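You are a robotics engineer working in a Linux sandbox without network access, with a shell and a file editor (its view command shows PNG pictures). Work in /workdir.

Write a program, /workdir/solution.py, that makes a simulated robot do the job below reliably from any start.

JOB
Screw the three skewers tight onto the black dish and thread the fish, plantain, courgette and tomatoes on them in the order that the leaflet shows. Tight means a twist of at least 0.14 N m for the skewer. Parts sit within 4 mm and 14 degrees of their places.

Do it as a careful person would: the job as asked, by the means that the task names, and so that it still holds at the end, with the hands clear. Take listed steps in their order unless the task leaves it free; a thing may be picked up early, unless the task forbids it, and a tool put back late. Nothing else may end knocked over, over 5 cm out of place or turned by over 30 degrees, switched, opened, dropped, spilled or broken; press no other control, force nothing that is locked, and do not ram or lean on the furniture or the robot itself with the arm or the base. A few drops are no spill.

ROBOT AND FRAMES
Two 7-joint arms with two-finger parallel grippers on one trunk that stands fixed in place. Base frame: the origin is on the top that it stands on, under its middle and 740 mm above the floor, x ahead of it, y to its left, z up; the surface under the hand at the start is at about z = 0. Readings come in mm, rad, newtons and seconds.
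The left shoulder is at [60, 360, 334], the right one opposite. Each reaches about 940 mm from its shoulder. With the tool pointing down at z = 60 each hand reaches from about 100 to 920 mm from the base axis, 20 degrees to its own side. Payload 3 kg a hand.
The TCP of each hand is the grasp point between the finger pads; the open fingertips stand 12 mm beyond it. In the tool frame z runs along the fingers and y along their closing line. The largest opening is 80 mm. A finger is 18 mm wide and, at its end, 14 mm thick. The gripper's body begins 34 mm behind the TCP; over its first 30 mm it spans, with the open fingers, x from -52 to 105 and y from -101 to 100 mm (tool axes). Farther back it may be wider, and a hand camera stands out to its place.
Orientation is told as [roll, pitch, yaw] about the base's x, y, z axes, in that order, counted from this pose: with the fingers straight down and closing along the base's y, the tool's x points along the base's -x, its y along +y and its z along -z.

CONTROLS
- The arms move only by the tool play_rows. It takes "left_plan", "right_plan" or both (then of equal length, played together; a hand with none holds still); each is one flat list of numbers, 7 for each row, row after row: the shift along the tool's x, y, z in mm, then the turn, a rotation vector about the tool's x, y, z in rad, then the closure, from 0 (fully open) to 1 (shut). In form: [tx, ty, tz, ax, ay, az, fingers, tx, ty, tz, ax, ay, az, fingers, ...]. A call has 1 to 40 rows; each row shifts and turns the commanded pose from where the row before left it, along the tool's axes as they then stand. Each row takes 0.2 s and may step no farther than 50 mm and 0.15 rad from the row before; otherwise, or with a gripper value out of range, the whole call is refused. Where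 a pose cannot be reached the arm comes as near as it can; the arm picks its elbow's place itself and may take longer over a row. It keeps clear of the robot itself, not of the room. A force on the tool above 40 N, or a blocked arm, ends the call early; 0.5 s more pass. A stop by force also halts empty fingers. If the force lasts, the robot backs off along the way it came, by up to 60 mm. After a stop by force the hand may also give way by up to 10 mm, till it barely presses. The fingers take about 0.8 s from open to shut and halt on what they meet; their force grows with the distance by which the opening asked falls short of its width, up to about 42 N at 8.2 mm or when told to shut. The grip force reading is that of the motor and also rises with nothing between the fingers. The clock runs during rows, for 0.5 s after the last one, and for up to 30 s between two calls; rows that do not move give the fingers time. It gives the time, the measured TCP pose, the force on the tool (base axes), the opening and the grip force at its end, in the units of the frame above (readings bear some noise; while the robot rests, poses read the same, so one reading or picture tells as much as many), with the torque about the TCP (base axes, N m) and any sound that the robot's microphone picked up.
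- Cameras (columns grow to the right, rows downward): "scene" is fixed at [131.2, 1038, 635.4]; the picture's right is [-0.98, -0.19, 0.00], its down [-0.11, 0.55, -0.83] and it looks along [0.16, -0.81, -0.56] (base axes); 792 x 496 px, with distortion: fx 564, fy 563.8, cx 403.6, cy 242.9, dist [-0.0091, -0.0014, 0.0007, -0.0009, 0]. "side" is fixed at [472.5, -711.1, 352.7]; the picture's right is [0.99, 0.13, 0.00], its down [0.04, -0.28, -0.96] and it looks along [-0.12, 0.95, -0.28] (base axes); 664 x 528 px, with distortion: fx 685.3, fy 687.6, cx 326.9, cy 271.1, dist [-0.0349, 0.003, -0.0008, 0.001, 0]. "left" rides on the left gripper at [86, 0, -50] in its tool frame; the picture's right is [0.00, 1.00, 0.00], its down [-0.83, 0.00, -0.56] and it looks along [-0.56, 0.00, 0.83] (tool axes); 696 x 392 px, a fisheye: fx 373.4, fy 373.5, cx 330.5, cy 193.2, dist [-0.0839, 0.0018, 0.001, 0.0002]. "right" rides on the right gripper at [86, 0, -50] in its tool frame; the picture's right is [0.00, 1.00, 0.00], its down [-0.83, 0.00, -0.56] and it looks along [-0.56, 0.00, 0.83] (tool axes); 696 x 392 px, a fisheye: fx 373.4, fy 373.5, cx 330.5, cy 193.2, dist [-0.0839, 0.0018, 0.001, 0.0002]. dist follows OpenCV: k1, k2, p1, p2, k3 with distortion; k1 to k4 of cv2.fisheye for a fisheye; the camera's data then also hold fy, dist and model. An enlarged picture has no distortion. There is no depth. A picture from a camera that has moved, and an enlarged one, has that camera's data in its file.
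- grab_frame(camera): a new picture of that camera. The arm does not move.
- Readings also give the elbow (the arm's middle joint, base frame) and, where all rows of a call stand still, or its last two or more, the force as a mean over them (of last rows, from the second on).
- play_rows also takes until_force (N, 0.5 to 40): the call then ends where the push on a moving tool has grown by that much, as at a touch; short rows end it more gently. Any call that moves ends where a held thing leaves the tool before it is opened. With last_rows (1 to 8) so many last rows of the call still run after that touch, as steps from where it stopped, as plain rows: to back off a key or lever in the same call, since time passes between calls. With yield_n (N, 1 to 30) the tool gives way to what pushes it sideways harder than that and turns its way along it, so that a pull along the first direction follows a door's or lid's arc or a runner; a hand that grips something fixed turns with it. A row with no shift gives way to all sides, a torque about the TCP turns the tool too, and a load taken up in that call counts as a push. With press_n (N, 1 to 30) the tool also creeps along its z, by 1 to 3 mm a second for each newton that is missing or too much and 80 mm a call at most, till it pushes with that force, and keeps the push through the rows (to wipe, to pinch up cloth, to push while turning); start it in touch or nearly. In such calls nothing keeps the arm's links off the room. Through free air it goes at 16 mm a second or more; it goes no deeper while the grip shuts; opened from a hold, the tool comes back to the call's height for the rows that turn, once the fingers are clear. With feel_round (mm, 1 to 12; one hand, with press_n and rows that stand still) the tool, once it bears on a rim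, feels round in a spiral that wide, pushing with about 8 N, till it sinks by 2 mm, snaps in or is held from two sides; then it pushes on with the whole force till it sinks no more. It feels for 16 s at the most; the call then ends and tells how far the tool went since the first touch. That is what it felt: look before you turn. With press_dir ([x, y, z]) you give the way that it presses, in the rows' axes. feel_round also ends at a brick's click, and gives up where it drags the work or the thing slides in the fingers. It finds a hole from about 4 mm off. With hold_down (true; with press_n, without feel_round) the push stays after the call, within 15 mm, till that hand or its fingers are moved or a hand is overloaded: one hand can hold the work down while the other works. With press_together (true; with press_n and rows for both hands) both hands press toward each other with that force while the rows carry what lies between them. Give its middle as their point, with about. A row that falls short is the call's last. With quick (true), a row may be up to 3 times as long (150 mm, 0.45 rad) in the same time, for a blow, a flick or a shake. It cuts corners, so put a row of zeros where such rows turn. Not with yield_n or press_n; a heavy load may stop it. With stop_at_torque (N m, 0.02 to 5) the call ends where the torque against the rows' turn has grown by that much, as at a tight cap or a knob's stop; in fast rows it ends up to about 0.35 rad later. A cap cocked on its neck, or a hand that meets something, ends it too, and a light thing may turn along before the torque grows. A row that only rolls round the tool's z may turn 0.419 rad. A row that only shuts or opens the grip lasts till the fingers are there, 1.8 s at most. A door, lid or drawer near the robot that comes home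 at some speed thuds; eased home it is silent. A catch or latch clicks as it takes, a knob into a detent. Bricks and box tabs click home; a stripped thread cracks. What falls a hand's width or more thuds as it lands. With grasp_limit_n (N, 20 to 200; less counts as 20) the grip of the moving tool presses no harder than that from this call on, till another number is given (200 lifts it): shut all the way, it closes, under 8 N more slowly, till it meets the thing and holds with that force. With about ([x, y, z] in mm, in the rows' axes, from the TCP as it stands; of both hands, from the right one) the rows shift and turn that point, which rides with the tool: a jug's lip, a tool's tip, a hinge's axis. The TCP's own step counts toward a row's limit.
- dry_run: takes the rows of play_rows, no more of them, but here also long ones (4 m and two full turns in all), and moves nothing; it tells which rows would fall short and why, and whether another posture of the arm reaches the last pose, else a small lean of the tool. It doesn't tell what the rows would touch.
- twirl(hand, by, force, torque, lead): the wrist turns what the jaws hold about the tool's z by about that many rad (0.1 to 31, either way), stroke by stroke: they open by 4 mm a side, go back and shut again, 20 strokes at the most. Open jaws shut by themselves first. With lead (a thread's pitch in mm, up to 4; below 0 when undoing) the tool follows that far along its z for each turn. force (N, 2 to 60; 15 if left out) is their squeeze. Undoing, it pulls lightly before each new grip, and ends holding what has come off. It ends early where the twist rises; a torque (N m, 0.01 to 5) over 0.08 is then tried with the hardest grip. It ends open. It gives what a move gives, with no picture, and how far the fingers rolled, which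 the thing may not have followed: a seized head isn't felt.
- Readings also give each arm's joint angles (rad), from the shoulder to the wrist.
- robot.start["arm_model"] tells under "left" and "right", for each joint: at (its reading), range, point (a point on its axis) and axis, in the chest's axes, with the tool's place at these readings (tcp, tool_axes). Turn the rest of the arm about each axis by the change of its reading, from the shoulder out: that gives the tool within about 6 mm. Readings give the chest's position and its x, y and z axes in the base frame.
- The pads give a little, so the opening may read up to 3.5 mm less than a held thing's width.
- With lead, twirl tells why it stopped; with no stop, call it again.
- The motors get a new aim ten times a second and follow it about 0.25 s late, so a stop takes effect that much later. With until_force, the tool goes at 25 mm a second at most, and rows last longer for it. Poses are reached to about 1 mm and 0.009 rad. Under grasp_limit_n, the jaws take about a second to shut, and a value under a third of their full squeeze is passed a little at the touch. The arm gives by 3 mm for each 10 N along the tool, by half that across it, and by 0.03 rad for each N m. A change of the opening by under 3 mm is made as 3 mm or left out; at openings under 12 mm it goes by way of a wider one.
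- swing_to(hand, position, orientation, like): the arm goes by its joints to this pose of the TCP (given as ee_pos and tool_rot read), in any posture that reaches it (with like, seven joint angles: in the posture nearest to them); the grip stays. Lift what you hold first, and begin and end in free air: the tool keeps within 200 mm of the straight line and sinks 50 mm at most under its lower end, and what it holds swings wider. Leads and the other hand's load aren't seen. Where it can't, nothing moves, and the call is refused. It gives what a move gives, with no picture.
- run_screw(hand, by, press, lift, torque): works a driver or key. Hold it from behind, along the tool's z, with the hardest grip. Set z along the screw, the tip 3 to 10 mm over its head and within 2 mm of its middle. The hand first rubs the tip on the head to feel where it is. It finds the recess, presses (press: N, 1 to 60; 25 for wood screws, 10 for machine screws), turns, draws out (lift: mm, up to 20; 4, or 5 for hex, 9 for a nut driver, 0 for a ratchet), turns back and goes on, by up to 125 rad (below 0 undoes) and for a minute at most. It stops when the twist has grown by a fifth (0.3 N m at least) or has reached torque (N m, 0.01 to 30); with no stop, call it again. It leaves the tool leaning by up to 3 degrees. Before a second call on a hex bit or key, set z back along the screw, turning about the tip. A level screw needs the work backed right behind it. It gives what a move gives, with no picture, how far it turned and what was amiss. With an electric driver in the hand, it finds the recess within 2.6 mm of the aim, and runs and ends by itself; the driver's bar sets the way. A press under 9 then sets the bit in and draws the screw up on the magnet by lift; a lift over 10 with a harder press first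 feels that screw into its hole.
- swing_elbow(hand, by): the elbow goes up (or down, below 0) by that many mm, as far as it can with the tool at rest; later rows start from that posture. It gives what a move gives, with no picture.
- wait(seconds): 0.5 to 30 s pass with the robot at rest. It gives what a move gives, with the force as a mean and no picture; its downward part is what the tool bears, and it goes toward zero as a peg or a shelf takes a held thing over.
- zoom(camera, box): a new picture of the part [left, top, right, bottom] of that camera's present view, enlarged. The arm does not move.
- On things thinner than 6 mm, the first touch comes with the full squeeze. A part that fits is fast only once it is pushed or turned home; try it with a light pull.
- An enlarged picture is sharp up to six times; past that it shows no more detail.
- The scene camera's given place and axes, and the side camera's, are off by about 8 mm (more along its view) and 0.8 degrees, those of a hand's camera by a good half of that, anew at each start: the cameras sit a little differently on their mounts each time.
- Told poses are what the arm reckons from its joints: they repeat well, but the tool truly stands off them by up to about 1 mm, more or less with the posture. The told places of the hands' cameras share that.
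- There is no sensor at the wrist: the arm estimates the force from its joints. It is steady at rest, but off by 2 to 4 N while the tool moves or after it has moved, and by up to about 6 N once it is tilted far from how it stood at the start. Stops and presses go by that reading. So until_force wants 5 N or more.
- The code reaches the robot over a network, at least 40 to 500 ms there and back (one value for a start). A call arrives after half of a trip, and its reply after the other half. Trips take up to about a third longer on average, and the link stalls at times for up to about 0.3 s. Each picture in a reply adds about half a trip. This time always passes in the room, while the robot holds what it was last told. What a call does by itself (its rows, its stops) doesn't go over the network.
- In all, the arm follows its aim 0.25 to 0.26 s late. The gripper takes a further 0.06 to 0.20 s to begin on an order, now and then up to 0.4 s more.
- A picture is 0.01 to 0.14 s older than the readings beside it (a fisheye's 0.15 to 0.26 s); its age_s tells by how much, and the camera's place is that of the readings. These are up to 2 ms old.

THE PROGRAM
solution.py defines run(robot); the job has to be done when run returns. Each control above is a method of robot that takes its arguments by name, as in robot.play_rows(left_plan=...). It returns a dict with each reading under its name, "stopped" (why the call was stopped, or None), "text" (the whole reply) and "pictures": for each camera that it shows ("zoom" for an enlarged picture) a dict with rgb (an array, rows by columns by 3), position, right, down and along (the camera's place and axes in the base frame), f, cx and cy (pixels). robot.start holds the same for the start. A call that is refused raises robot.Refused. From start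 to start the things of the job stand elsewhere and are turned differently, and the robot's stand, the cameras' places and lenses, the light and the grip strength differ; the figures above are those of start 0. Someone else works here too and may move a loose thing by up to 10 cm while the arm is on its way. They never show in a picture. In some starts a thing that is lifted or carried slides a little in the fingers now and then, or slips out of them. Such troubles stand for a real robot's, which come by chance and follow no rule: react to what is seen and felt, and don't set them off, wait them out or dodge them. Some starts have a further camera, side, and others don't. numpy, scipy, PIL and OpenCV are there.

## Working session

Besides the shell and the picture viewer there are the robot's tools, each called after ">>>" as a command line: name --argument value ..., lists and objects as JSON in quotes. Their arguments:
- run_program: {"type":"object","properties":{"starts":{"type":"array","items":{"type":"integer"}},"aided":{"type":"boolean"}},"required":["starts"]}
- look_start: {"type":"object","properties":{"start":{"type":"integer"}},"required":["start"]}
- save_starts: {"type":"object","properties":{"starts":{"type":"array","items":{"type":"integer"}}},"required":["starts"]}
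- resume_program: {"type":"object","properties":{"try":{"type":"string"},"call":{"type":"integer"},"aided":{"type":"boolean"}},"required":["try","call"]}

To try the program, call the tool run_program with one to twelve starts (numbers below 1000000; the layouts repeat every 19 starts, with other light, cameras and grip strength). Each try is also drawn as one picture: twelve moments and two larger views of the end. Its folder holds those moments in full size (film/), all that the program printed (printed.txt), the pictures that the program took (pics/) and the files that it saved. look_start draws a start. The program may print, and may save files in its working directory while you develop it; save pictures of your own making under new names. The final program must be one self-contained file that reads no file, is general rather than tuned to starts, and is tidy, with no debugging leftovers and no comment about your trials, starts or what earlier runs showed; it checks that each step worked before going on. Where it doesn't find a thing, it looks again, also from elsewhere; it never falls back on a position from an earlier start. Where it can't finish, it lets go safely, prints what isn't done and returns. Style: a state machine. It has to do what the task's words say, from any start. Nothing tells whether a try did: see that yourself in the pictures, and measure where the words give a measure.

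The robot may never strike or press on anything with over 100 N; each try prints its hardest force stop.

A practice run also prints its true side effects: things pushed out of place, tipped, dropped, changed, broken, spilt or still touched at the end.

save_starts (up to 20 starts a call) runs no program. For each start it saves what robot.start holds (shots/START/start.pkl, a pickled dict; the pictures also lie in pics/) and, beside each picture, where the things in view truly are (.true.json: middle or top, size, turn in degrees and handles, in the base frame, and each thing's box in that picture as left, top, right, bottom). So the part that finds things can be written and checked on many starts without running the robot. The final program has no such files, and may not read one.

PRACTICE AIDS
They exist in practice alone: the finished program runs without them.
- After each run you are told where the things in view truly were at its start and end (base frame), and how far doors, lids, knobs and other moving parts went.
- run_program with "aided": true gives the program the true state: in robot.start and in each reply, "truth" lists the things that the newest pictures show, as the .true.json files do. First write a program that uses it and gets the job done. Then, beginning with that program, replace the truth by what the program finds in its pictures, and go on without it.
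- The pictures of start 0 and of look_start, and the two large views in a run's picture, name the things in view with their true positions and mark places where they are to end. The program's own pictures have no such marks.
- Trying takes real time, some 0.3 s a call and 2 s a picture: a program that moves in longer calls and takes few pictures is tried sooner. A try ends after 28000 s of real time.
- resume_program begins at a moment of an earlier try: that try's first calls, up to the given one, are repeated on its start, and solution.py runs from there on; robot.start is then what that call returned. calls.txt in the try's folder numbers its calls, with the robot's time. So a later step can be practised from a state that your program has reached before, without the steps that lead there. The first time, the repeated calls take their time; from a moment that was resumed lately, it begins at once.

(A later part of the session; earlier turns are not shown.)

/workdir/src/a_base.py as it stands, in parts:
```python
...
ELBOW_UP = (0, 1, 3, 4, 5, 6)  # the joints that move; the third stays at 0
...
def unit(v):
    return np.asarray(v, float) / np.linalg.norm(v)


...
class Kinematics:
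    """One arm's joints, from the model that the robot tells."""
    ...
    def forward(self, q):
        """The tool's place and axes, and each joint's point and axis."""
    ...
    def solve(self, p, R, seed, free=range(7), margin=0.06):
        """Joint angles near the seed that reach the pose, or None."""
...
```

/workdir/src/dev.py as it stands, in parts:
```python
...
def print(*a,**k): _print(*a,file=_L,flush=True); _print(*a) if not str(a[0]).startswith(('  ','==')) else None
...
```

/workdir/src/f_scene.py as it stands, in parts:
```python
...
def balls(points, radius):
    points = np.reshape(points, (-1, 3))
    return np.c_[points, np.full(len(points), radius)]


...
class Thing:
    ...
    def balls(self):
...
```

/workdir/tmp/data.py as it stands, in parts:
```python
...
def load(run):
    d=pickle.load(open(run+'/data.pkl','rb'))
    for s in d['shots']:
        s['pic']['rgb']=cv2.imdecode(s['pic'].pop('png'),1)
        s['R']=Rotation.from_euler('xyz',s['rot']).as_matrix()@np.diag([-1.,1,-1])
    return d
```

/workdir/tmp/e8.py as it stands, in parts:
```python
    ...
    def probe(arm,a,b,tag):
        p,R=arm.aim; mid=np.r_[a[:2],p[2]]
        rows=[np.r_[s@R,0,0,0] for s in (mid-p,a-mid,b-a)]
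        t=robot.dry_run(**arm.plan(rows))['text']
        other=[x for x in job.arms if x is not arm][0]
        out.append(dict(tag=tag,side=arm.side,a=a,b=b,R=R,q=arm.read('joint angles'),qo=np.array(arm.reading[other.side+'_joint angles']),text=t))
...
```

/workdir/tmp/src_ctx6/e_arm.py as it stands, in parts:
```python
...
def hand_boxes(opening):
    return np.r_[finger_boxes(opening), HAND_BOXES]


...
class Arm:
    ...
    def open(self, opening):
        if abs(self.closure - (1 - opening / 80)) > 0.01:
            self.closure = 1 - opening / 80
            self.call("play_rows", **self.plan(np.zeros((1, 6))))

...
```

```bash
cd /workdir/tmp; cat > t35.py <<'E'
from ld import *
from collections import Counter
P,st=pickle.load(open('/workdir/runs/042_start46/probe.pkl','rb'))
print(Counter(re.sub(r'[\d.]+','#',p['text'])[:110] for p in P).most_common(12))
T={}
for p in P:
    m=re.search(r'row (\d): ([^;]*); short by ([\d.]+) mm',p['text'])
    v='  ..' if not m else ('%3d%s'%(40+float(m[3]),{'t':'o'}.get('t' if 'other' in m[2] else '', 'b' if 'body' in m[2] else 'r')) if m[1]=='3' else '  r%s'%m[1])
    T.setdefault((p['side'],*p['tag'][:3]),[]).append(v)
for k,v in T.items(): print('%-5s %-5s %3d %4d'%k,' '.join(x+('|' if k[1]=='other' and i%4==3 else '') for i,x in enumerate(v)).replace('  ',' '))
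E
OMP_NUM_THREADS=1 python t35.py | awk 'NR<=26 || /other/'
```

```text
[("left hand would fall short: row # (row #: the arm would meet the robot's body; short by # mm and # rad; no cle", 126), ("right hand would fall short: row # (row #: the arm would meet the robot's body; short by # mm and # rad; no cl", 126), ('left hand would fall short: row # (row #: the arm would meet the other arm; short by # mm and # rad; no clear ', 112), ('right hand would fall short: row # (row #: the arm would meet the other arm; short by # mm and # rad; no clear', 112), ("left hand would fall short: row #, # (row #: the arm would meet the robot's body; short by # mm and # rad; no ", 30), ("right hand would fall short: row #, # (row #: the arm would meet the robot's body; short by # mm and # rad; no", 30), ('left hand would fall short: row #, #, # (row #: the arm is stretched; short by # mm and # rad; no clear postur', 15), ('right hand would fall short: row #, #, # (row #: the arm is stretched; short by # mm and # rad; no clear postu', 15), ("left hand would fall short: row #, #, # (row #: the arm would meet the robot's body; short by # mm and # rad; ", 10), ("right hand would fall short: row #, #, # (row #: the arm would meet the robot's body; short by # mm and # rad;", 10), ('left hand would fall short: row # (row #: joint # at its end (# is at the shoulder); short by # mm and # rad; ', 8), ('right hand would fall short: row # (row #: joint # at its end (# is at the shoulder); short by # mm and # rad;', 8)]
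left  other   0    0  r1 187b 199b  r2|  r1 188o 199b  r2|  r1 191o 174o  r2|  r1 202o 220o  r2|  r1 205o 220o 185o|
left  other   0   90  r1 187b 159b  r2|  r1 188o 159o  r2|  r1 191o 156o  r2|  r1 199o 158o  r2|  r1 203o 167o 138o|
left  other   0  180  r1 162b 200b  r2|  r1 188o 199b  r2|  r1 194o 177o 294b|  r1 218o 209o 179b|  r1 206o 220o 185o|
left  other  40  -45 140b 147b 149b  r2| 149b 135o 128b  r2| 149o 155o 113o 105o| 182o 188o 143o 119o| 174o 165o 143o 158o|
left  other  40  -90 202o 153b 147b  r1| 264o 153b 129b  r1| 273o 161o 119o  r1| 238o 182o 153o  r1| 250o 162o 129o  r1|
left  other  40 -135 233b 209b 177b  r2| 218b 209b 177b  r2| 239o 170o 141b  r2| 273o 221o 149o  r2| 276o 248o 144o  r2|
left  other  40  180  r2 238b 218b  r1|  r2 211b 218b  r1|  r2 244o 177o  r1| 327o 271o 199o  r1| 282o 274o 220o  r1|
left  other -25    0 230b 196b 218b  r2| 298o 235o 212b  r2| 294o 239o 167o  r2| 294o 244o 215o  r2| 274o 236o 221o  r2|
left  other -25   45 208b 212b 187b  r2| 235o 209b 187b  r2| 241o 167o 149o  r2| 247o 238o 135o 312b| 241o 248o 161o 295b|
left  other -25   90 202b 165b 137o  r2| 202b 165b 128b  r2| 171o 117o 90o  r2| 239o 164o 120o  r2| 251o 176o 138o  r2|
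left  other  60  -90 194b 137b 223r  r1| 194b 146b 164b  r1| 149o 119o 93o  r1| 162o 158o 112o  r1| 244o 168o 111o  r1|
left  other  60 -140 248b 212b 315b  r1| 248b 212b 289b  r1| 203o 176o 276b  r1| 274o 180o 258b  r1| 300o 248o 135o  r1|
left  own    40    0 145b 119b 122b 113r 89b
left  own    40   35 143b 133b 131b 125b 98b
left  own    40  -35 142b 136b 133b 128b 95b
left  own    40   60 154b 154b 157b 155b 128b
left  own    40  -60 163b 184r 155r 155b 119b
left  own    55    0 117b 116b 93r 86b 89b
left  own    55   35 120b 133b 105r 89r 98b
left  own    55  -35 120b 136b 105r 96b 98b
left  own    55   60 142b 143b 134r 114b 117b
left  own    55  -60 152b 152b 110b 116b 123b
left  own    70    0  92b 116b 79b 76b 95b
left  own    70   35 110b 133b 99b 92b 105b
left  own    70  -35 116b 136b 99b 83b 99b
right other   0    0  r1 187b 199b  r2|  r1 188o 199b  r2|  r1 191o 174o  r2|  r1 202o 220o  r2|  r1 205o 220o 185o|
right other   0   90  r1 187b 159b  r2|  r1 188o 159o  r2|  r1 191o 156o  r2|  r1 197o 158o  r2|  r1 203o 167o 137o|
right other   0  180  r1 164b 200b  r2|  r1 188o 199b  r2|  r1 194o 177o 294b|  r1 218o 209o 179b|  r1 208o 220o 185o|
right other  40  -45 140b 149b 149b  r2| 149b 135o 128b  r2| 147o 155o 113o 105o| 183o 188o 143o 119o| 176o 167o 143o 158o|
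right other  40  -90 202o 153b 147b  r1| 264o 153b 129b  r1| 274o 161o 117o  r1| 238o 183o 153o  r1| 250o 162o 129o  r1|
right other  40 -135 233b 209b 177b  r2| 220b 209b 177b  r2| 239o 170o 141b  r2| 273o 221o 149o  r2| 276o 248o 144o  r2|
right other  40  180  r2 239b 218b  r1|  r2 211b 218b  r1|  r2 244o 177o  r1| 328o 273o 197o  r1| 279o 274o 220o  r1|
right other -25    0 232b 197b 218b  r2| 298o 235o 212b  r2| 294o 239o 167o  r2| 294o 244o 215o  r2| 274o 238o 221o  r2|
right other -25   45 208b 212b 187b  r2| 235o 209b 187b  r2| 241o 167o 149o  r2| 248o 238o 135o 312b| 242o 250o 159o 295b|
right other -25   90 202b 165b 137o  r2| 202b 165b 128b  r2| 171o 117o 90o  r2| 239o 164o 120o  r2| 251o 177o 138o  r2|
right other  60  -90 194b 137b 223r  r1| 194b 146b 164b  r1| 150o 119o 93o  r1| 164o 158o 112o  r1| 245o 168o 111o  r1|
right other  60 -140 248b 212b 315b  r1| 248b 212b 289b  r1| 205o 176o 277b  r1| 274o 179o 258b  r1| 300o 248o 135o  r1|
```

```bash
cd /workdir/tmp; cat > t36.py <<'E'
from ld import *
from scipy.optimize import least_squares
P,st=pickle.load(open('/workdir/runs/042_start46/probe.pkl','rb'))
K=Kinematics(st['arm_model']['left'],np.array(st['chest position'])); KO=Kinematics(st['arm_model']['right'],np.array(st['chest position']))
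D=[]
for p in P:
    m=re.search(r'row (\d): ([^;]*); short by ([\d.]+) mm and ([\d.]+)',p['text'])
    if p['side']!='left' or not m or 'meet' not in m[2] or float(m[4])>0.02: continue
    q=p['q']; p0=K.forward(q)[0]; W=[p0,np.r_[p['a'][:2],p0[2]],p['a'],p['b']]; r=int(m[1]); s=W[r]-unit(W[r]-W[r-1])*float(m[3])
    if np.linalg.norm(s-W[r-1])<2: continue
    way=W[:r]+[s]
    for a,b in zip(way,way[1:]):
        for x in np.linspace(a,b,6)[1:]: q=q if q is None else K.solve(x,p['R'],q,free=ELBOW_UP,margin=0)
    if q is None: continue
    D.append(dict(p=s,R=p['R'],q=q,pts=K.forward(q)[2],other='other' in m[2],tag=p['tag'],row=r,qo=p['qo']))
pickle.dump(D,open('probeD.pkl','wb')); print(len(D),KO.forward(D[0]['qo'])[2].round(),D[0]['pts'].round(),D[0]['p'],D[0]['tag'])
B=hand_boxes(50)
def dist(d,pts):
    l=(pts-d['p'])@d['R']; o=np.maximum(np.maximum(B[:,0]-l[:,None],l[:,None]-B[:,1]),0); return np.linalg.norm(o,axis=2)
for name,sel in(('own',lambda d:d['tag'][0]=='own'),('other-o',lambda d:d['other']),('other-b',lambda d:d['tag'][0]!='own' and not d['other'])):
    out=[]
    for d in filter(sel,D):
        y=360 if name=='own' else -360
        col=np.array([(60,y,z) for z in range(90,660,10)],float); e=dist(d,col); i,k=np.unravel_index(e.argmin(),e.shape)
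        pole=np.array([(0,0,z) for z in range(0,700,10)],float); ep=dist(d,pole).min()
        fo=np.linspace(d['pts'][3],d['pts'][5],8); ef=distance.cdist(fo,col).min(); efp=distance.cdist(fo,pole).min()
        out.append((k,int(col[i,2])//100,e.min(),ep,ef,efp))
    out=np.array(out); print(name)
    for k,z in sorted({(a,b) for a,b in out[:,:2]}):
        o=out[(out[:,0]==k)&(out[:,1]==z)]; print('  box',int(k),'z',int(z),len(o),np.percentile(o[:,2],[0,50,100]).round())
    if name=='other-b': print(np.sort(out[out[:,2]>95][:,3]).round(),np.sort(out[out[:,2]>95][:,5]).round())
E
OMP_NUM_THREADS=1 python t36.py
```

```text
248 [[  60. -360.  334.]
 [  60. -360.  334.]
 [  51. -330.  649.]
 [  73. -409.  657.]
 [ 178. -786.  620.]
 [ 178. -786.  620.]
 [ 196. -849.  498.]] [[  60.  360.  334.]
 [  60.  360.  334.]
 [ 118.  156.  568.]
 [ 132.   96.  513.]
 [ 194. -166.  227.]
 [ 194. -166.  227.]
 [ 213. -252.  120.]] [ 213.18 -252.74   20.  ] ('other', 0, 0, 20, 35)
own
  box 0 z 1 5 [ 69.  69. 105.]
  box 0 z 2 4 [52. 64. 73.]
  box 0 z 3 3 [70. 75. 84.]
  box 2 z 1 3 [ 69.  69. 104.]
  box 2 z 2 2 [54. 60. 67.]
  box 2 z 3 2 [69. 76. 84.]
  box 4 z 0 2 [ 98. 102. 106.]
  box 4 z 1 4 [90. 98. 99.]
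  box 4 z 2 1 [74. 74. 74.]
  box 4 z 3 2 [74. 76. 78.]
  box 5 z 0 4 [ 88.  94. 100.]
  box 5 z 3 2 [63. 66. 68.]
  box 7 z 1 9 [ 84.  88. 105.]
  box 7 z 2 3 [ 83.  98. 101.]
  box 7 z 3 3 [53. 61. 75.]
  box 7 z 4 6 [30. 52. 64.]
other-o
  box 0 z 1 1 [79. 79. 79.]
  box 4 z 2 3 [ 57.  68. 113.]
  box 4 z 3 2 [ 61.  91. 121.]
  box 5 z 1 4 [ 55.  79. 109.]
  box 5 z 2 25 [ 43.  77. 136.]
  box 5 z 3 20 [ 62. 114. 152.]
  box 6 z 0 1 [98. 98. 98.]
  box 6 z 2 1 [55. 55. 55.]
  box 6 z 3 3 [82. 85. 99.]
  box 7 z 1 2 [ 74.  90. 105.]
  box 7 z 2 6 [ 53.  96. 118.]
  box 7 z 3 5 [ 74. 121. 130.]
  box 7 z 4 5 [ 83. 104. 123.]
  box 9 z 2 4 [ 90. 105. 122.]
  box 9 z 3 5 [ 88.  92. 146.]
  box 9 z 4 13 [ 64. 109. 134.]
  box 9 z 5 2 [ 89.  99. 110.]
other-b
  box 4 z 1 3 [ 98. 104. 200.]
  box 4 z 2 2 [170. 179. 188.]
  box 4 z 4 5 [272. 272. 272.]
  box 5 z 0 15 [ 90.  99. 227.]
  box 5 z 1 17 [ 80.  99. 271.]
  box 5 z 2 7 [ 60. 241. 258.]
  box 5 z 3 5 [225. 227. 227.]
  box 5 z 4 15 [227. 231. 271.]
  box 6 z 1 1 [90. 90. 90.]
  box 6 z 3 4 [277. 277. 277.]
  box 6 z 4 5 [303. 303. 303.]
  box 7 z 0 1 [105. 105. 105.]
  box 7 z 1 5 [68. 89. 99.]
  box 9 z 1 3 [85. 90. 93.]
  box 9 z 2 3 [60. 66. 69.]
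[  0.   0.   0.   0.   0.   0.   0.   0.   0.   0.   0.   0.   0.   0.   0.   0.   0.   0.   0.   0.   0.   0.   0.   0.   0.   0.   0.   0.   0.   0.   0.   0.   0.   0.   0.   0.   0.   7.   7.
   8.   8.   8.   8.  15.  16.  21.  22.  68.  68. 117. 117. 121. 128. 170. 170. 189. 189. 216. 216. 230. 235. 275. 275. 290.] [ 54.  54.  54.  54.  54.  57.  57.  57.  57.  57.  64.  83.  83.  83.  83.  84.  84.  84.  84.  84.  84.  84.  93.  95.  96.  96.  98.  99.  99. 110. 110. 110. 125. 127. 128. 129. 136. 136. 136.
 136. 136. 145. 150. 150. 150. 150. 150. 151. 151. 151. 151. 151. 151. 152. 152. 156. 163. 163. 164. 164. 168. 175. 182. 184.]
```

```bash
cd /workdir/tmp; cat > t37.py <<'E'
from ld import *
from scipy.optimize import least_squares
D=pickle.load(open('probeD.pkl','rb')); seen=set(); D=[d for d in D if not (tuple(d['p'].round(-0))+d['tag'][1:3] in seen or seen.add(tuple(d['p'].round(-0))+d['tag'][1:3]))]
N=dict(y1=25,z1=0,r1=20,y2=65,z2=-70,r2=45,x3=86,z3=-50,r3=25,r4=55,r5=60,r6=55,x0=60,z0=90,R0=100,R1=70,R2=75,L=60,R3=75,xs=0,hs=110,Rs=70,Rp=40,Ro=55,zo=334,Rq=60)
names=list(N); x0=np.array(list(N.values()),float)
ax=np.array([0.966,0.259,0]); E=np.array([51,-330,649.]); S=np.array([60,-360,334.])
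def model(x,d):
    g=dict(zip(names,x)); globals().update({'_'+k:v for k,v in g.items()})
    loc=np.r_[balls([(0,s*_y1,_z1) for s in(1,-1)],_r1),balls([(0,s*_y2,_z2) for s in(1,.5,0,-.5,-1)],_r2),balls([(_x3,0,_z3)],_r3),balls([(0,0,z) for z in np.linspace(-130,-210,4)],_r4)]
    M=np.r_[np.c_[loc[:,:3]@d['R'].T+d['p'],loc[:,3]],balls(np.linspace(d['pts'][6],d['pts'][5],3),_r5),balls(np.linspace(d['pts'][5],d['pts'][3],10),_r6)]
    F=[balls([(_x0,s*360,_z0) for s in(1,-1)],_R0),balls([(_xs,0,z) for z in np.linspace(0,_hs,4)],_Rs),balls([(-25,0,z) for z in np.linspace(100,800,20)],_Rp),balls([(60,360,z) for z in np.linspace(180,_zo,6)],_Ro),balls([(60,360,450)],_Rq),
       balls([(60,-360,z) for z in np.linspace(180,334,7)],_R1),balls(np.linspace(S,E,12),_R2),balls([S+t*_L*ax for t in np.linspace(-1,1,5)],_R3)]
    out=[]
    for i,f in enumerate(F):
        m=M[:12] if i in(3,4) else M
        e=distance.cdist(m[:,:3],f[:,:3])-m[:,3:]-f[:,3]; out.append((e.min(),np.unravel_index(e.argmin(),e.shape)[0]))
    return out
def res(x):
    r=[]
    for d in D:
        o=[e for e,_ in model(x,d)]; b,a=min(o[:5]),min(o[5:])
        r+=[a,min(b,0)] if d['other'] else [b,min(a,0)]
    return np.r_[r,(x-x0)/15]
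x=least_squares(res,x0,loss='soft_l1',f_scale=3,max_nfev=40).x; r=res(x)[:2*len(D):2]
print(len(D),dict(zip(names,x.round().astype(int).tolist()))); print(np.percentile(r,[0,5,25,50,75,95,100]).round())
for d,e in zip(D,r):
    if abs(e)>18: o=model(x,d); i=np.argmin([a for a,_ in o]); print(d['tag'],d['row'],d['other'],d['p'].round(),round(e),i,o[i][1])
E
OMP_NUM_THREADS=1 timeout 550 python t37.py | head -40
```

```text
225 {'y1': 9, 'z1': -43, 'r1': 41, 'y2': 75, 'z2': -57, 'r2': 26, 'x3': 68, 'z3': -71, 'r3': 27, 'r4': 44, 'r5': 45, 'r6': 76, 'x0': 60, 'z0': 101, 'R0': 114, 'R1': 68, 'R2': 80, 'L': 79, 'R3': 80, 'xs': -28, 'hs': 144, 'Rs': 52, 'Rp': -1, 'Ro': 83, 'zo': 320, 'Rq': 60}
[-22. -10.  -4.  -0.   5.  18.  72.]
('other', 40, -45, 100, 35) 3 True [ 171. -283.  100.] 34 0 0
('other', 40, -135, 20, 5) 3 False [ 292. -340.   20.] 18 0 2
('other', 40, -135, 235, 5) 3 True [ 332. -336.  235.] 23 7 9
('other', 40, 180, 235, 35) 3 True [ 282. -205.  235.] 20 7 9
('other', 40, 180, 310, 35) 3 True [ 284. -203.  310.] 23 7 2
('other', -25, 0, 235, 5) 3 True [ 353. -334.  235.] 22 7 15
('other', -25, 45, 310, 90) 3 False [ 60. -65. 310.] -20 2 11
('other', -25, 90, 20, 65) 3 True [ 118. -236.   20.] 72 2 20
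('other', 60, -90, 170, 5) 3 True [ 208. -347.  170.] -19 7 15
('other', 60, -90, 235, 5) 3 True [ 221. -346.  235.] -22 7 2
('other', 60, -140, 20, 5) 3 False [ 307. -338.   20.] 19 0 10
('other', 60, -140, 100, 5) 3 False [ 307. -338.  100.] 24 0 2
('other', 60, -140, 170, 65) 3 False [ 177. -110.  170.] 21 2 11
('other', 60, -140, 310, 5) 3 True [ 359. -334.  310.] 32 7 2
```

```bash
cd /workdir && wc -l src/*.py src/00_head.txt && cat src/00_head.txt && cat src/a_base.py
```

```text
   88 src/a_base.py
   46 src/c_colour.py
  103 src/c_view.py
  239 src/d_things.py
  121 src/dev.py
  172 src/e_arm.py
  379 src/f_scene.py
  244 src/g_plan.py
  632 src/h_job.py
    5 src/00_head.txt
 2029 total
"""Screws three skewers onto the black dish and threads the food on them as the leaflet shows.

Lengths are in mm, angles in rad, places in the robot's base frame. Things are found by their
colours in the hand cameras' pictures, and measured by fitting their shapes to their outlines.
"""
import copy
import itertools
import re

import cv2
import numpy as np
from scipy import ndimage
from scipy.spatial import distance
from scipy.spatial.transform import Rotation

UP = np.array([0.0, 0.0, 1.0])
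AROUND = np.linspace(0, 2 * np.pi, 40, endpoint=False)
TOOL_DOWN = np.diag([-1.0, 1.0, -1.0])
ELBOW_UP = (0, 1, 3, 4, 5, 6)  # the joints that move; the third stays at 0
DRAWN_IN = (-0.87, 0, 2.56, 0, 1.45)  # joints 2 to 6 with the hand high and near the shoulder


def turn(axis, angle):
    """Rotation matrix about a unit axis, or about 'x', 'y' or 'z'."""
    x, y, z = np.eye(3)["xyz".index(axis)] if isinstance(axis, str) else axis
    k = np.array([[0, -z, y], [z, 0, -x], [-y, x, 0]])
    return np.eye(3) + np.sin(angle) * k + (1 - np.cos(angle)) * k @ k


def rotvec(R):
    return cv2.Rodrigues(np.ascontiguousarray(R))[0].ravel()


def from_rotvec(v):
    return cv2.Rodrigues(np.array(v, float))[0]


def unit(v):
    return np.asarray(v, float) / np.linalg.norm(v)


def hand_axes(yaw, lean=0.0, roll=0.0):
    """Tool axes with the fingers down; a lean above 0 raises the camera's side."""
    return turn("z", yaw) @ turn("x", roll) @ turn("y", lean) @ TOOL_DOWN


class Kinematics:
    """One arm's joints, from the model that the robot tells."""

    def __init__(self, model, chest):
        self.at = np.array(model["at"])
        self.low, self.high = np.array(model["range"]).T
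        self.points = np.array(model["point"]) + chest
        self.axes = np.array([unit(a) for a in model["axis"]])
        self.tcp = np.array(model["tcp"]) + chest
        self.tool = Rotation.from_matrix(np.array(model["tool_axes"]).T).as_matrix()
        self.shoulder = self.points[0]

    def forward(self, q):
        """The tool's place and axes, and each joint's point and axis."""
        R, t = np.eye(3), np.zeros(3)
        points, axes = np.empty((7, 3)), np.empty((7, 3))
        for i in range(7):
            points[i], axes[i] = R @ self.points[i] + t, R @ self.axes[i]
            R = R @ from_rotvec(self.axes[i] * (q[i] - self.at[i]))
            t = points[i] - R @ self.points[i]
        return R @ self.tcp + t, R @ self.tool, points, axes

    def solve(self, p, R, seed, free=range(7), margin=0.06):
        """Joint angles near the seed that reach the pose, or None."""
        q, free = np.array(seed, float), list(free)
        for _ in range(30):
            here, axes_now, points, axes = self.forward(q)
            error = np.r_[(p - here) / 300, rotvec(R @ axes_now.T)]
            if np.abs(error).max() < 2e-3:
                return q
            J = np.c_[np.cross(axes, here - points) / 300, axes].T[:, free]
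            step = J.T @ np.linalg.solve(J @ J.T + 1e-3 * np.eye(6), error)
            q[free] += step * min(1, 0.5 / np.abs(step).max())
            q = np.clip(q, self.low + margin, self.high - margin)
        return None

    def posture(self, p, R):
        """The elbow-up joint angles for a pose, or None."""
        wrist = p - 210 * R[:, 2] - self.shoulder
        if not 170 < np.linalg.norm(wrist) < 790:
            return None
        seed = np.array([np.arctan2(wrist[1], wrist[0]) * self.axes[0, 2], 0.2, 0, 2.0, 0, 1.0, 0])
        left_over = rotvec(self.forward(seed)[1].T @ R)
        seed[6] = left_over[2] * np.sign(self.axes[6] @ self.tool[:, 2])
        middle = (self.low[6] + self.high[6]) / 2
        seed[6] = (seed[6] - middle + np.pi) % (2 * np.pi) - np.pi + middle
        return self.solve(p, R, seed, free=ELBOW_UP, margin=0.12)
```

```bash
cd /workdir && cat src/e_arm.py src/g_plan.py
```

```text
from d_things import *

CAMERA = np.array([86.0, 0.0, -50.0])
CAMERA_SIGHT = unit([-0.56, 0.0, 0.83])
HAND_BOXES = [
    [(-21, -102, -46), (21, 102, -34)],  # palm
    [(-32, -103, -105), (32, 103, -44)],  # body
    [(-53, -45, -95), (-28, 45, -50)],  # box behind the body
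    [(69, -14, -73), (106, 14, -34)],  # camera
    [(25, -6, -98), (75, 6, -60)],  # camera stalk
    [(-52, -52, -275), (52, 52, -105)],  # wrist
]
CORNERS = np.array(list(itertools.product((0, 1), repeat=3)))


class Trouble(Exception):
    """A step did not go as it should."""


def finger_boxes(opening):
    """The low and high corners of the fingers' parts, in the tool's frame."""
    inner = opening / 2
    one = np.array([[(-9.5, inner, -12), (9.5, inner + 14.5, 12)], [(-11, inner, -34), (11, inner + 27, -8)]])
    return np.r_[one, np.sort(one * [1, -1, 1], axis=1)]


def hand_boxes(opening):
    return np.r_[finger_boxes(opening), HAND_BOXES]


def corners(boxes):
    return boxes[:, :1] + CORNERS * (boxes[:, 1:] - boxes[:, :1])


class Arm:
    """One arm with its gripper and camera."""

    def __init__(self, robot, side):
        self.robot, self.side = robot, side
        self.outward = 1 if side == "left" else -1
        self.joints = Kinematics(robot.start["arm_model"][side], np.array(robot.start["chest position"]))
        self.reading = robot.start
        self.aim = self.pose()
        self.closure = 0.0
        self.settled = False
        self.parked = False
        self.mount = np.zeros(6)
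        self.swell = 0.0
        self.table = None

    def read(self, name):
        return np.array(self.reading[f"{self.side}_{name}"], float)

    def pose(self):
        return self.read("ee_pos"), Rotation.from_euler("xyz", self.read("tool_rot")).as_matrix() @ TOOL_DOWN

    def call(self, control, **arguments):
        """Runs a control of the robot, and tells why it was stopped, if it was."""
        self.reading = getattr(self.robot, control)(**arguments)
        self.settled = control == "wait"
        if self.reading["stopped"] or control == "twirl" or "press_n" in arguments:
            self.aim = self.pose()
        return self.reading["stopped"]

    def plan(self, rows):
        return {f"{self.side}_plan": [float(x) for row in rows for x in (*row, self.closure)]}

    def rows_to(self, p, R, step):
        start, axes = self.aim
        turning = rotvec(axes.T @ R)
        count = min(40, int(max(np.linalg.norm(p - start), np.linalg.norm(turning) * 250) / step) + 1)
        stages = [axes @ from_rotvec(turning * i / count) for i in range(count)]
        return [np.r_[(p - start) @ stage, turning] / count for stage in stages]

    def can_pass(self, places):
        """Whether the robot reckons that the hand, turned as it is, gets to these places in turn."""
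        p, R = self.aim
        rows = [np.r_[step @ R, 0, 0, 0] for step in np.diff([p, *places], axis=0)]
        return "every row is in reach" in self.robot.dry_run(**self.plan(rows))["text"]

    def feel(self, p, R, step=3, **options):
        """Goes straight toward a pose, and tells why it stopped short, if it did."""
        plan = self.plan(self.rows_to(p, R, step))
        self.aim = np.array(p, float), R
        return self.call("play_rows", **plan, **options)

    def move(self, p, R, step=35):
        stopped = self.feel(p, R, step)
        if stopped or np.linalg.norm(self.pose()[0] - p) > 6:
            self.aim = self.pose()
            raise Trouble(stopped or "the arm fell short of its aim")

    def nudge(self, shift):
        """Shifts the hand from where it truly stands."""
        self.aim = self.pose()[0], self.aim[1]
        self.move(self.aim[0] + shift, self.aim[1], 10)

    def rise(self, height, step=35):
        p, R = self.aim
        if p[2] < height - 1:
            self.move(np.r_[p[:2], height], R, step)

    def swing(self, p, R, posture):
        """Goes by the joints to a pose; False where the robot knows no way there."""
        orientation = Rotation.from_matrix(R @ TOOL_DOWN).as_euler("xyz")
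        try:
            stopped = self.call(
                "swing_to", hand=self.side, position=p.tolist(), orientation=orientation.tolist(), like=posture.tolist()
            )
        except self.robot.Refused:
            return False
        self.parked = False
        if stopped:
            raise Trouble(stopped)
        self.aim = p, R
        return True

    def open(self, opening):
        if abs(self.closure - (1 - opening / 80)) > 0.01:
            self.closure = 1 - opening / 80
            self.call("play_rows", **self.plan(np.zeros((1, 6))))

    def shut(self, force):
        """Grips, and gives the opening that is left."""
        self.closure = 1.0
        self.call("play_rows", **self.plan(np.zeros((3, 6))), grasp_limit_n=force)
        return float(self.read("opening"))

    def ease_shut(self, widest, narrowest):
        """Closes a little farther each time, till the fingers just press; a large step would squeeze with 20 N."""
        opening = widest
        for _ in range(12):
            self.closure = 1 - opening / 80
            rows = [0, 0, 0, 0, 0, 0, self.closure - 0.06, 0, 0, 0, 0, 0, 0, self.closure]
            self.call("play_rows", **{f"{self.side}_plan": rows})
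            force = self.read("gripper_force")
            if 1.2 < force < 9 or opening < narrowest:
                return
            opening += 0.5 if force > 9 else -0.35
        self.open(widest + 5)

    def twirl(self, angle):
        """Spins what the fingers hold; gives how far they rolled, and why they stopped, if they did."""
        stopped = self.call("twirl", hand=self.side, by=angle, force=30, torque=0.2, lead=1.0)
        self.closure = 1 - float(self.read("opening")) / 80
        return float(re.search(r"fingers rolled: (-?[\d.]+)", self.reading["text"])[1]), stopped

    def picture(self):
        if not self.settled:
            self.call("wait", seconds=0.5)
        picture = self.robot.grab_frame(camera=self.side)["pictures"][self.side]
        if self.table is None:
            self.table = table_colour(picture["rgb"])
        return self.view(picture)

    def enlarged(self, wide, point, radius):
        """A close view round a point that the present wide view shows."""
        height, width = wide.rgb.shape[:2]
        middle = np.clip(wide.pixels(point)[0], 12, [width - 12, height - 12])
        half = max(radius * wide.scale(point), 20)
        extent = np.minimum(half, np.minimum(middle, [width, height] - middle))
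        box = [int(x) for x in (*(middle - extent), *(middle + extent))]
        close = self.view(self.robot.zoom(camera=self.side, box=box)["pictures"]["zoom"])
        close.wide = wide
        return close

    def view(self, picture):
        p, R = self.pose()
        view = View(picture, R, self.mount, self.table)
        padded = finger_boxes(self.read("opening")) + [[-3], [3]]
        view.open = ~np.any([view.cover(p + box @ R.T) for box in corners(padded)], axis=0)
        return view
from f_scene import *

CRUISE = 235.0
CRUISE_GAP = 15.0
LEAST_GAP = 2.5
STROKE = 3 * np.pi / TEETH  # a tooth and a half: a nut that follows the fingers looks most unlike before
LEANS = np.radians([0, 15, 30, 45, 55, -15, -30, -45, -60, -75, 65, 75, 87])
LYING_LEANS = np.radians([45, 60, 75, 87, 110, 130, -50, -70, -87, -110, -130])
YAWS = np.arange(24) * np.pi / 12


def clearance(obstacles, p, R, boxes):
    """How far the boxes of a hand at this pose keep from the obstacles, up to 25 mm."""
    local = (obstacles[:, :3] - p) @ R
    slack = obstacles[:, 3:] + 25
    near = ((local > boxes[:, 0].min(axis=0) - slack) & (local < boxes[:, 1].max(axis=0) + slack)).all(axis=1)
    outside = np.maximum(np.maximum(boxes[:, 0] - local[near, None], local[near, None] - boxes[:, 1]), 0)
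    return (np.linalg.norm(outside, axis=2) - obstacles[near, 3:]).min(initial=25)


def gap(obstacles, p, R, boxes):
    """The clearance with the table and the wall counted in; the table's height is known best."""
    placed = corners(boxes).reshape(-1, 3) @ R.T + p
    return min(clearance(obstacles, p, R, boxes), 2 * placed[:, 2].min(), WALL + 25 - placed[:, 0].max())


def arm_gap(arm, obstacles, posture):
    """How far the forearm and the wrist keep from the wall and the obstacles."""
    points = arm.joints.forward(posture)[2]
    links = np.linspace(points[3], points[4], 4)[1:]
    others = obstacles[len(ROBOT_COLUMNS) :]
    nearest = np.linalg.norm(links[:, None] - others[:, :3], axis=2).min(initial=200)
    return min(nearest, WALL + 25 - links[:, 0].max()) - 75


def around(obstacles, point, radius):
    """The robot's columns and the other obstacles near a point of the table."""
    near = np.linalg.norm(obstacles[:, :2] - point[:2], axis=1) < radius
    near[: len(ROBOT_COLUMNS)] = True
    return obstacles[near]


def cruise(held):
    """The height at which a hand, with what it holds, passes over the skewers."""
    return CRUISE + 95 * (held is not None and held.kind is SKEWER)


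class Descent:
    """A hand's way down: from the top straight down to where it is ready, and on to its end."""

    def __init__(self, arm, p, R, opening, back=45 * UP, held=None, drawback=0.0, stroke=0.0):
        self.arm, self.p, self.R, self.opening = arm, p, R, opening
        self.held, self.drawback = held, drawback
        self.turned = turn("z", -stroke) @ R
        self.ready = p + back
        self.top = np.r_[self.ready[:2], cruise(held)]
        self.posture = None

    def resembles(self, other):
        return np.linalg.norm(self.top - other.top) < 50 and np.linalg.norm(rotvec(self.R @ other.R.T)) < 0.5

    def possible(self, obstacles):
        """Whether the whole way is within reach and free."""
        joints, boxes = self.arm.joints, hand_boxes(self.opening)
        self.posture = posture = joints.posture(self.top, self.R)
        for p, R in [(p, self.R) for p in (*np.linspace(self.top, self.ready, 3), self.p)] + [(self.p, self.turned)]:
            posture = None if posture is None else joints.solve(p, R, posture, free=ELBOW_UP, margin=0.05)
            if posture is None or arm_gap(self.arm, obstacles, posture) < 5:
                return False
        way = np.r_[np.linspace(self.p, self.ready, 6), np.linspace(self.ready, self.top, 12)[1:]]
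        gaps = [gap(obstacles, p, self.R, boxes) for p in way]
        return min(*gaps, gap(obstacles, self.p, self.turned, boxes)) >= LEAST_GAP and gaps[-1] > CRUISE_GAP

    def cost(self, obstacles):
        """Low for an upright hand with room round it, a relaxed wrist and a middling reach."""
        boxes = hand_boxes(self.opening)
        room = gap(obstacles, self.p, self.R, boxes)
        if room < LEAST_GAP:
            return np.inf
        lowest = self.p[2] + (corners(boxes) @ self.R[2]).min()
        beside = clearance(obstacles[obstacles[:, 2] + obstacles[:, 3] > lowest], self.p, self.R, boxes)
        out = self.p - 210 * self.R[:, 2] - self.arm.joints.shoulder
        twist = np.arccos(np.clip(-unit(out[:2]) @ unit(self.R[:2, 0] + 1e-6), -1, 1))
        lean = np.arccos(np.clip(-self.R[2, 2], -1, 1))
        cramped = 0.2 * max(0, 12 - beside) + 0.1 * max(0, 5 - room)
        return cramped + 1.5 * lean + 0.1 * twist + abs(np.linalg.norm(out) - 450) / 400 + self.drawback


def usable(descents, obstacles):
    """Those of the descents that are possible, the best first."""
    descents = list(descents)
    if descents:
        obstacles = around(obstacles, descents[0].p, 400)
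        nearby = around(obstacles, descents[0].p, 230)
        costs = [descent.cost(nearby) for descent in descents]
        yield from (descents[i] for i in np.argsort(costs) if costs[i] < np.inf and descents[i].possible(obstacles))


def free(arm, obstacles, posture, boxes):
    p, R = arm.joints.forward(posture)[:2]
    return gap(obstacles, p, R, boxes) > CRUISE_GAP - 3 and arm_gap(arm, obstacles, posture) > 0


def routes(arm, obstacles, goal, boxes):
    """The postures on each free way to the goal: straight there, or drawn in so as not to sweep wide."""
    start = arm.read("joint angles")
    drawn_in = [np.r_[a, DRAWN_IN, b] for a, b in np.linspace(start, goal, 3)[:, [0, 6]]]
    for stops in ([goal], [drawn_in[1], goal], [drawn_in[0], goal], [drawn_in[2], goal], [*drawn_in[::2], goal]):
        way = np.vstack([np.linspace(a, b, 9)[1:] for a, b in zip([start, *stops], stops)])[::-1]
        if all(free(arm, obstacles, q, boxes) for q in way):
            yield stops


def viewpoint(target, R, shift=0.0):
    """The TCP's place from which the camera looks at the target, or by the shift beside it."""
    sight = R @ CAMERA_SIGHT
    p = target - R @ CAMERA + shift * R[:, 1]
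    return p + sight * (CRUISE - p[2]) / sight[2]


def look_poses(arm, obstacles, target, earlier, wish=None):
    """Poses for a look at the target, from the best down; each differs from the earlier sights."""
    here, options = arm.aim, []
    for yaw, lean in itertools.product(YAWS[::2], np.radians([34, 17, 0, 50, 62])):
        R = hand_axes(yaw, lean)
        p, sight = viewpoint(target, R), R @ CAMERA_SIGHT
        apart = min([np.arccos(min(1, sight @ other)) for other in earlier], default=1)
        offsets = obstacles[:, :3] - target
        in_line = (offsets @ -sight > 40) & (np.linalg.norm(np.cross(offsets, sight), axis=1) < obstacles[:, 3] + 22)
        cost = np.linalg.norm(p - here[0]) / 400 + np.linalg.norm(rotvec(here[1].T @ R)) / 3
        cost += 2 * in_line.any() + 5 * max(0, 0.55 - apart) + (0 if earlier else 8 * (1 + sight[2]))
        cost += 0 if wish is None else 4 * (sight @ wish)
        options.append((cost, p, R))
    for _, p, R in sorted(options, key=lambda option: option[0]):
        yield p, R


def taking(arm, thing, axes, p, R, **options):
    """The descent that takes a thing, and the thing as the tool's frame will have it."""
    held = Thing(thing.kind, (thing.centre - p) @ R, R.T @ axes)
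    descent = Descent(arm, p, R, held.opening(), held=held, **options)
    descent.drawback += 2 * sum(abs(line @ R[:, 1]) > 0.98 for line in thing.missed)
    return descent


def grasps(arm, thing):
    """Ways to take a skewer by its rod, or a piece of food across its hole or else by its ends."""
    kind = thing.kind
    if kind is SKEWER and thing.lies():
        for spin, lean in itertools.product(YAWS, LYING_LEANS):
            R = thing.axes @ hand_axes(spin, lean)
            for far, lift in itertools.product((16, 26, 36, 48, 60, 80), (3, 5.5, 8)) if R[2, 2] < -0.6 else []:
                p = thing.centre + far * thing.axes[:, 2] - lift * R[:, 2]
                yield taking(arm, thing, thing.axes, p, R, back=-45 * R[:, 2], drawback=lift / 5 + abs(far - 36) / 60)
        return
    if kind is SKEWER:
        p = thing.centre + GRIP_HEIGHT * thing.axes[:, 2]
        for spin, lean in itertools.product(YAWS, LEANS[:5]):
            yield taking(arm, thing, thing.axes, p, thing.axes @ hand_axes(spin, lean))
        return
    hands = [(hand_axes(spin, lean), kind is FISH and i % 6 > 0) for i, spin in enumerate(YAWS) for lean in LEANS]
    hands += [(turn("x", np.pi / 2) @ hand_axes(0, lean), True) for lean in YAWS]
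    for axes, (hand, awkward) in itertools.product((thing.axes, thing.axes @ turn("y", np.pi)), hands):
        R = axes @ hand
        if axes[2, 2] > -0.5 and R[2, 2] < -0.55 and R[2, 0] > -0.3 and abs(R[2, 1]) < 0.62:
            up = unit(UP - R[2, 1] * R[:, 1])
            best, highest = (0, 8) if kind is TOMATO else (6, (kind.body @ axes.T @ up).max() + 3)
            for lift in np.arange(best / 2, highest, 2 if kind is TOMATO else 3):
                drawback = lift / 30 + max(0, lift - best - 3) / 4 + awkward
                yield taking(arm, thing, axes, thing.centre + lift * up, R, back=-45 * R[:, 2], drawback=drawback)


def carrying(arm, held, centre, axes, **options):
    """The descent that brings what the hand holds to this pose."""
    R = axes @ held.axes.T
    return Descent(arm, centre - R @ held.centre, R, held.opening(), held=held, **options)


def deliveries(arm, held, dish, post):
    """The descents that bring what the hand holds onto a stud or a skewer, turned as the leaflet shows."""
    kind = held.kind
    square = abs(held.axes[1, 2]) < 0.1 and (kind is not FISH or abs(held.axes[1]).max() > 0.99)
    if not (square and -0.3 < np.arctan2(held.axes[0, 2], -held.axes[2, 2]) < 1.05):
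        return []
    spins = {FISH: [0], PLANTAIN: np.arange(5) * 0.4 * np.pi}.get(kind, YAWS)
    poses = [dish.axes @ turn("z", spin) for spin in spins]
    if kind is SKEWER:
        return [carrying(arm, held, dish.stud(post.index, NUT_TOP), axes, back=22 * UP) for axes in poses]
    depth = 29 - held.centre @ held.axes[:, 2]
    back = (depth + kind.height / 2 + 12) * UP
    return [carrying(arm, held, dish.stud(post.index, TIP - depth), axes, back=back) for axes in poses]


def free_spots(scene, obstacles):
    """Places on the bare table with room for a hand, the roomiest and most central first, off hemmed-in things."""
    taken = ~scene.bare
    for i, j in np.round((obstacles[:, :2] - FLOOR[0, 0]) / CELL).astype(int):
        if 0 <= i < taken.shape[0] and 0 <= j < taken.shape[1]:
            taken[i, j] = True
    room = ndimage.distance_transform_edt(~taken) * CELL
    worth = np.minimum(room, 70) - np.linalg.norm((FLOOR - [380, 0]) * [1.5, 1], axis=2) / 12
    worth[room < 36] = -np.inf
    hemmed_in = [thing.centre for thing in scene.loose if thing.failures >= 3]
    for point in hemmed_in + [scene.dish.stud(post.index, 0) for post in scene.posts]:
        worth -= 50 * (np.linalg.norm(FLOOR - point[:2], axis=2) < 150)
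    spots = []
    while len(spots) < 8 and np.isfinite(worth.max()):
        spots.append(FLOOR[np.unravel_index(worth.argmax(), worth.shape)])
        worth[np.linalg.norm(FLOOR - spots[-1], axis=2) < 90] = -np.inf
    return spots


def upright(held):
    """The poses in which a held thing stands, or will fall upright, each with its drawback."""
    tilts = {SKEWER: [0], TOMATO: [0, 0.2, -0.2]}.get(held.kind, [0, 0.25, -0.25, 0.5, -0.5])
    return [(held.axes.T @ turn("y", t) @ held.axes, 3 * abs(t)) for t in tilts if abs(held.axes[1, 2]) < 0.1]


def set_downs(arm, held, spot, poses):
    """The descents that put the held thing on a spot, in one of these poses but turned any way round."""
    for yaw, (pose, drawback) in itertools.product(YAWS[::2], poses):
        axes = turn("z", yaw) @ pose
        yield carrying(arm, held, np.r_[spot, Thing(held.kind, 0 * UP, axes).depth() + 0.5], axes, drawback=drawback)


def rod_grasps(arm, dish, post):
    """Ways to take a skewer on its stud with the hand upright, so that the wrist can spin it."""
    return [Descent(arm, dish.stud(post.index, NUT_TOP + GRIP_HEIGHT + 3), hand_axes(yaw), 40) for yaw in YAWS]


def leaning_grasps(arm, p, yaws, opening, stroke):
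    """Ways to grip a thing on a post and turn it, with the hand leaning so that the rod passes beside the camera."""
    for yaw, roll in itertools.product(yaws, np.radians([7, -7])):
        yield Descent(arm, p, hand_axes(yaw, np.radians(40), roll), opening, 25 * UP, stroke=stroke)


def nut_grasps(arm, dish, post):
    return leaning_grasps(arm, dish.stud(post.index, NUT_TOP + 0.5), dish.numbers[2] + YAWS, 40, STROKE)


def top_piece_grasps(arm, dish, post):
    sides, opening = (4, 46) if post.recipe[post.threaded] is FISH else (10, 52)
    yaws = dish.numbers[2] + post.askew + np.arange(sides) * 2 * np.pi / sides
    return leaning_grasps(arm, dish.stud(post.index, post.level(post.threaded + 1) - 4), yaws, opening, post.askew)
```

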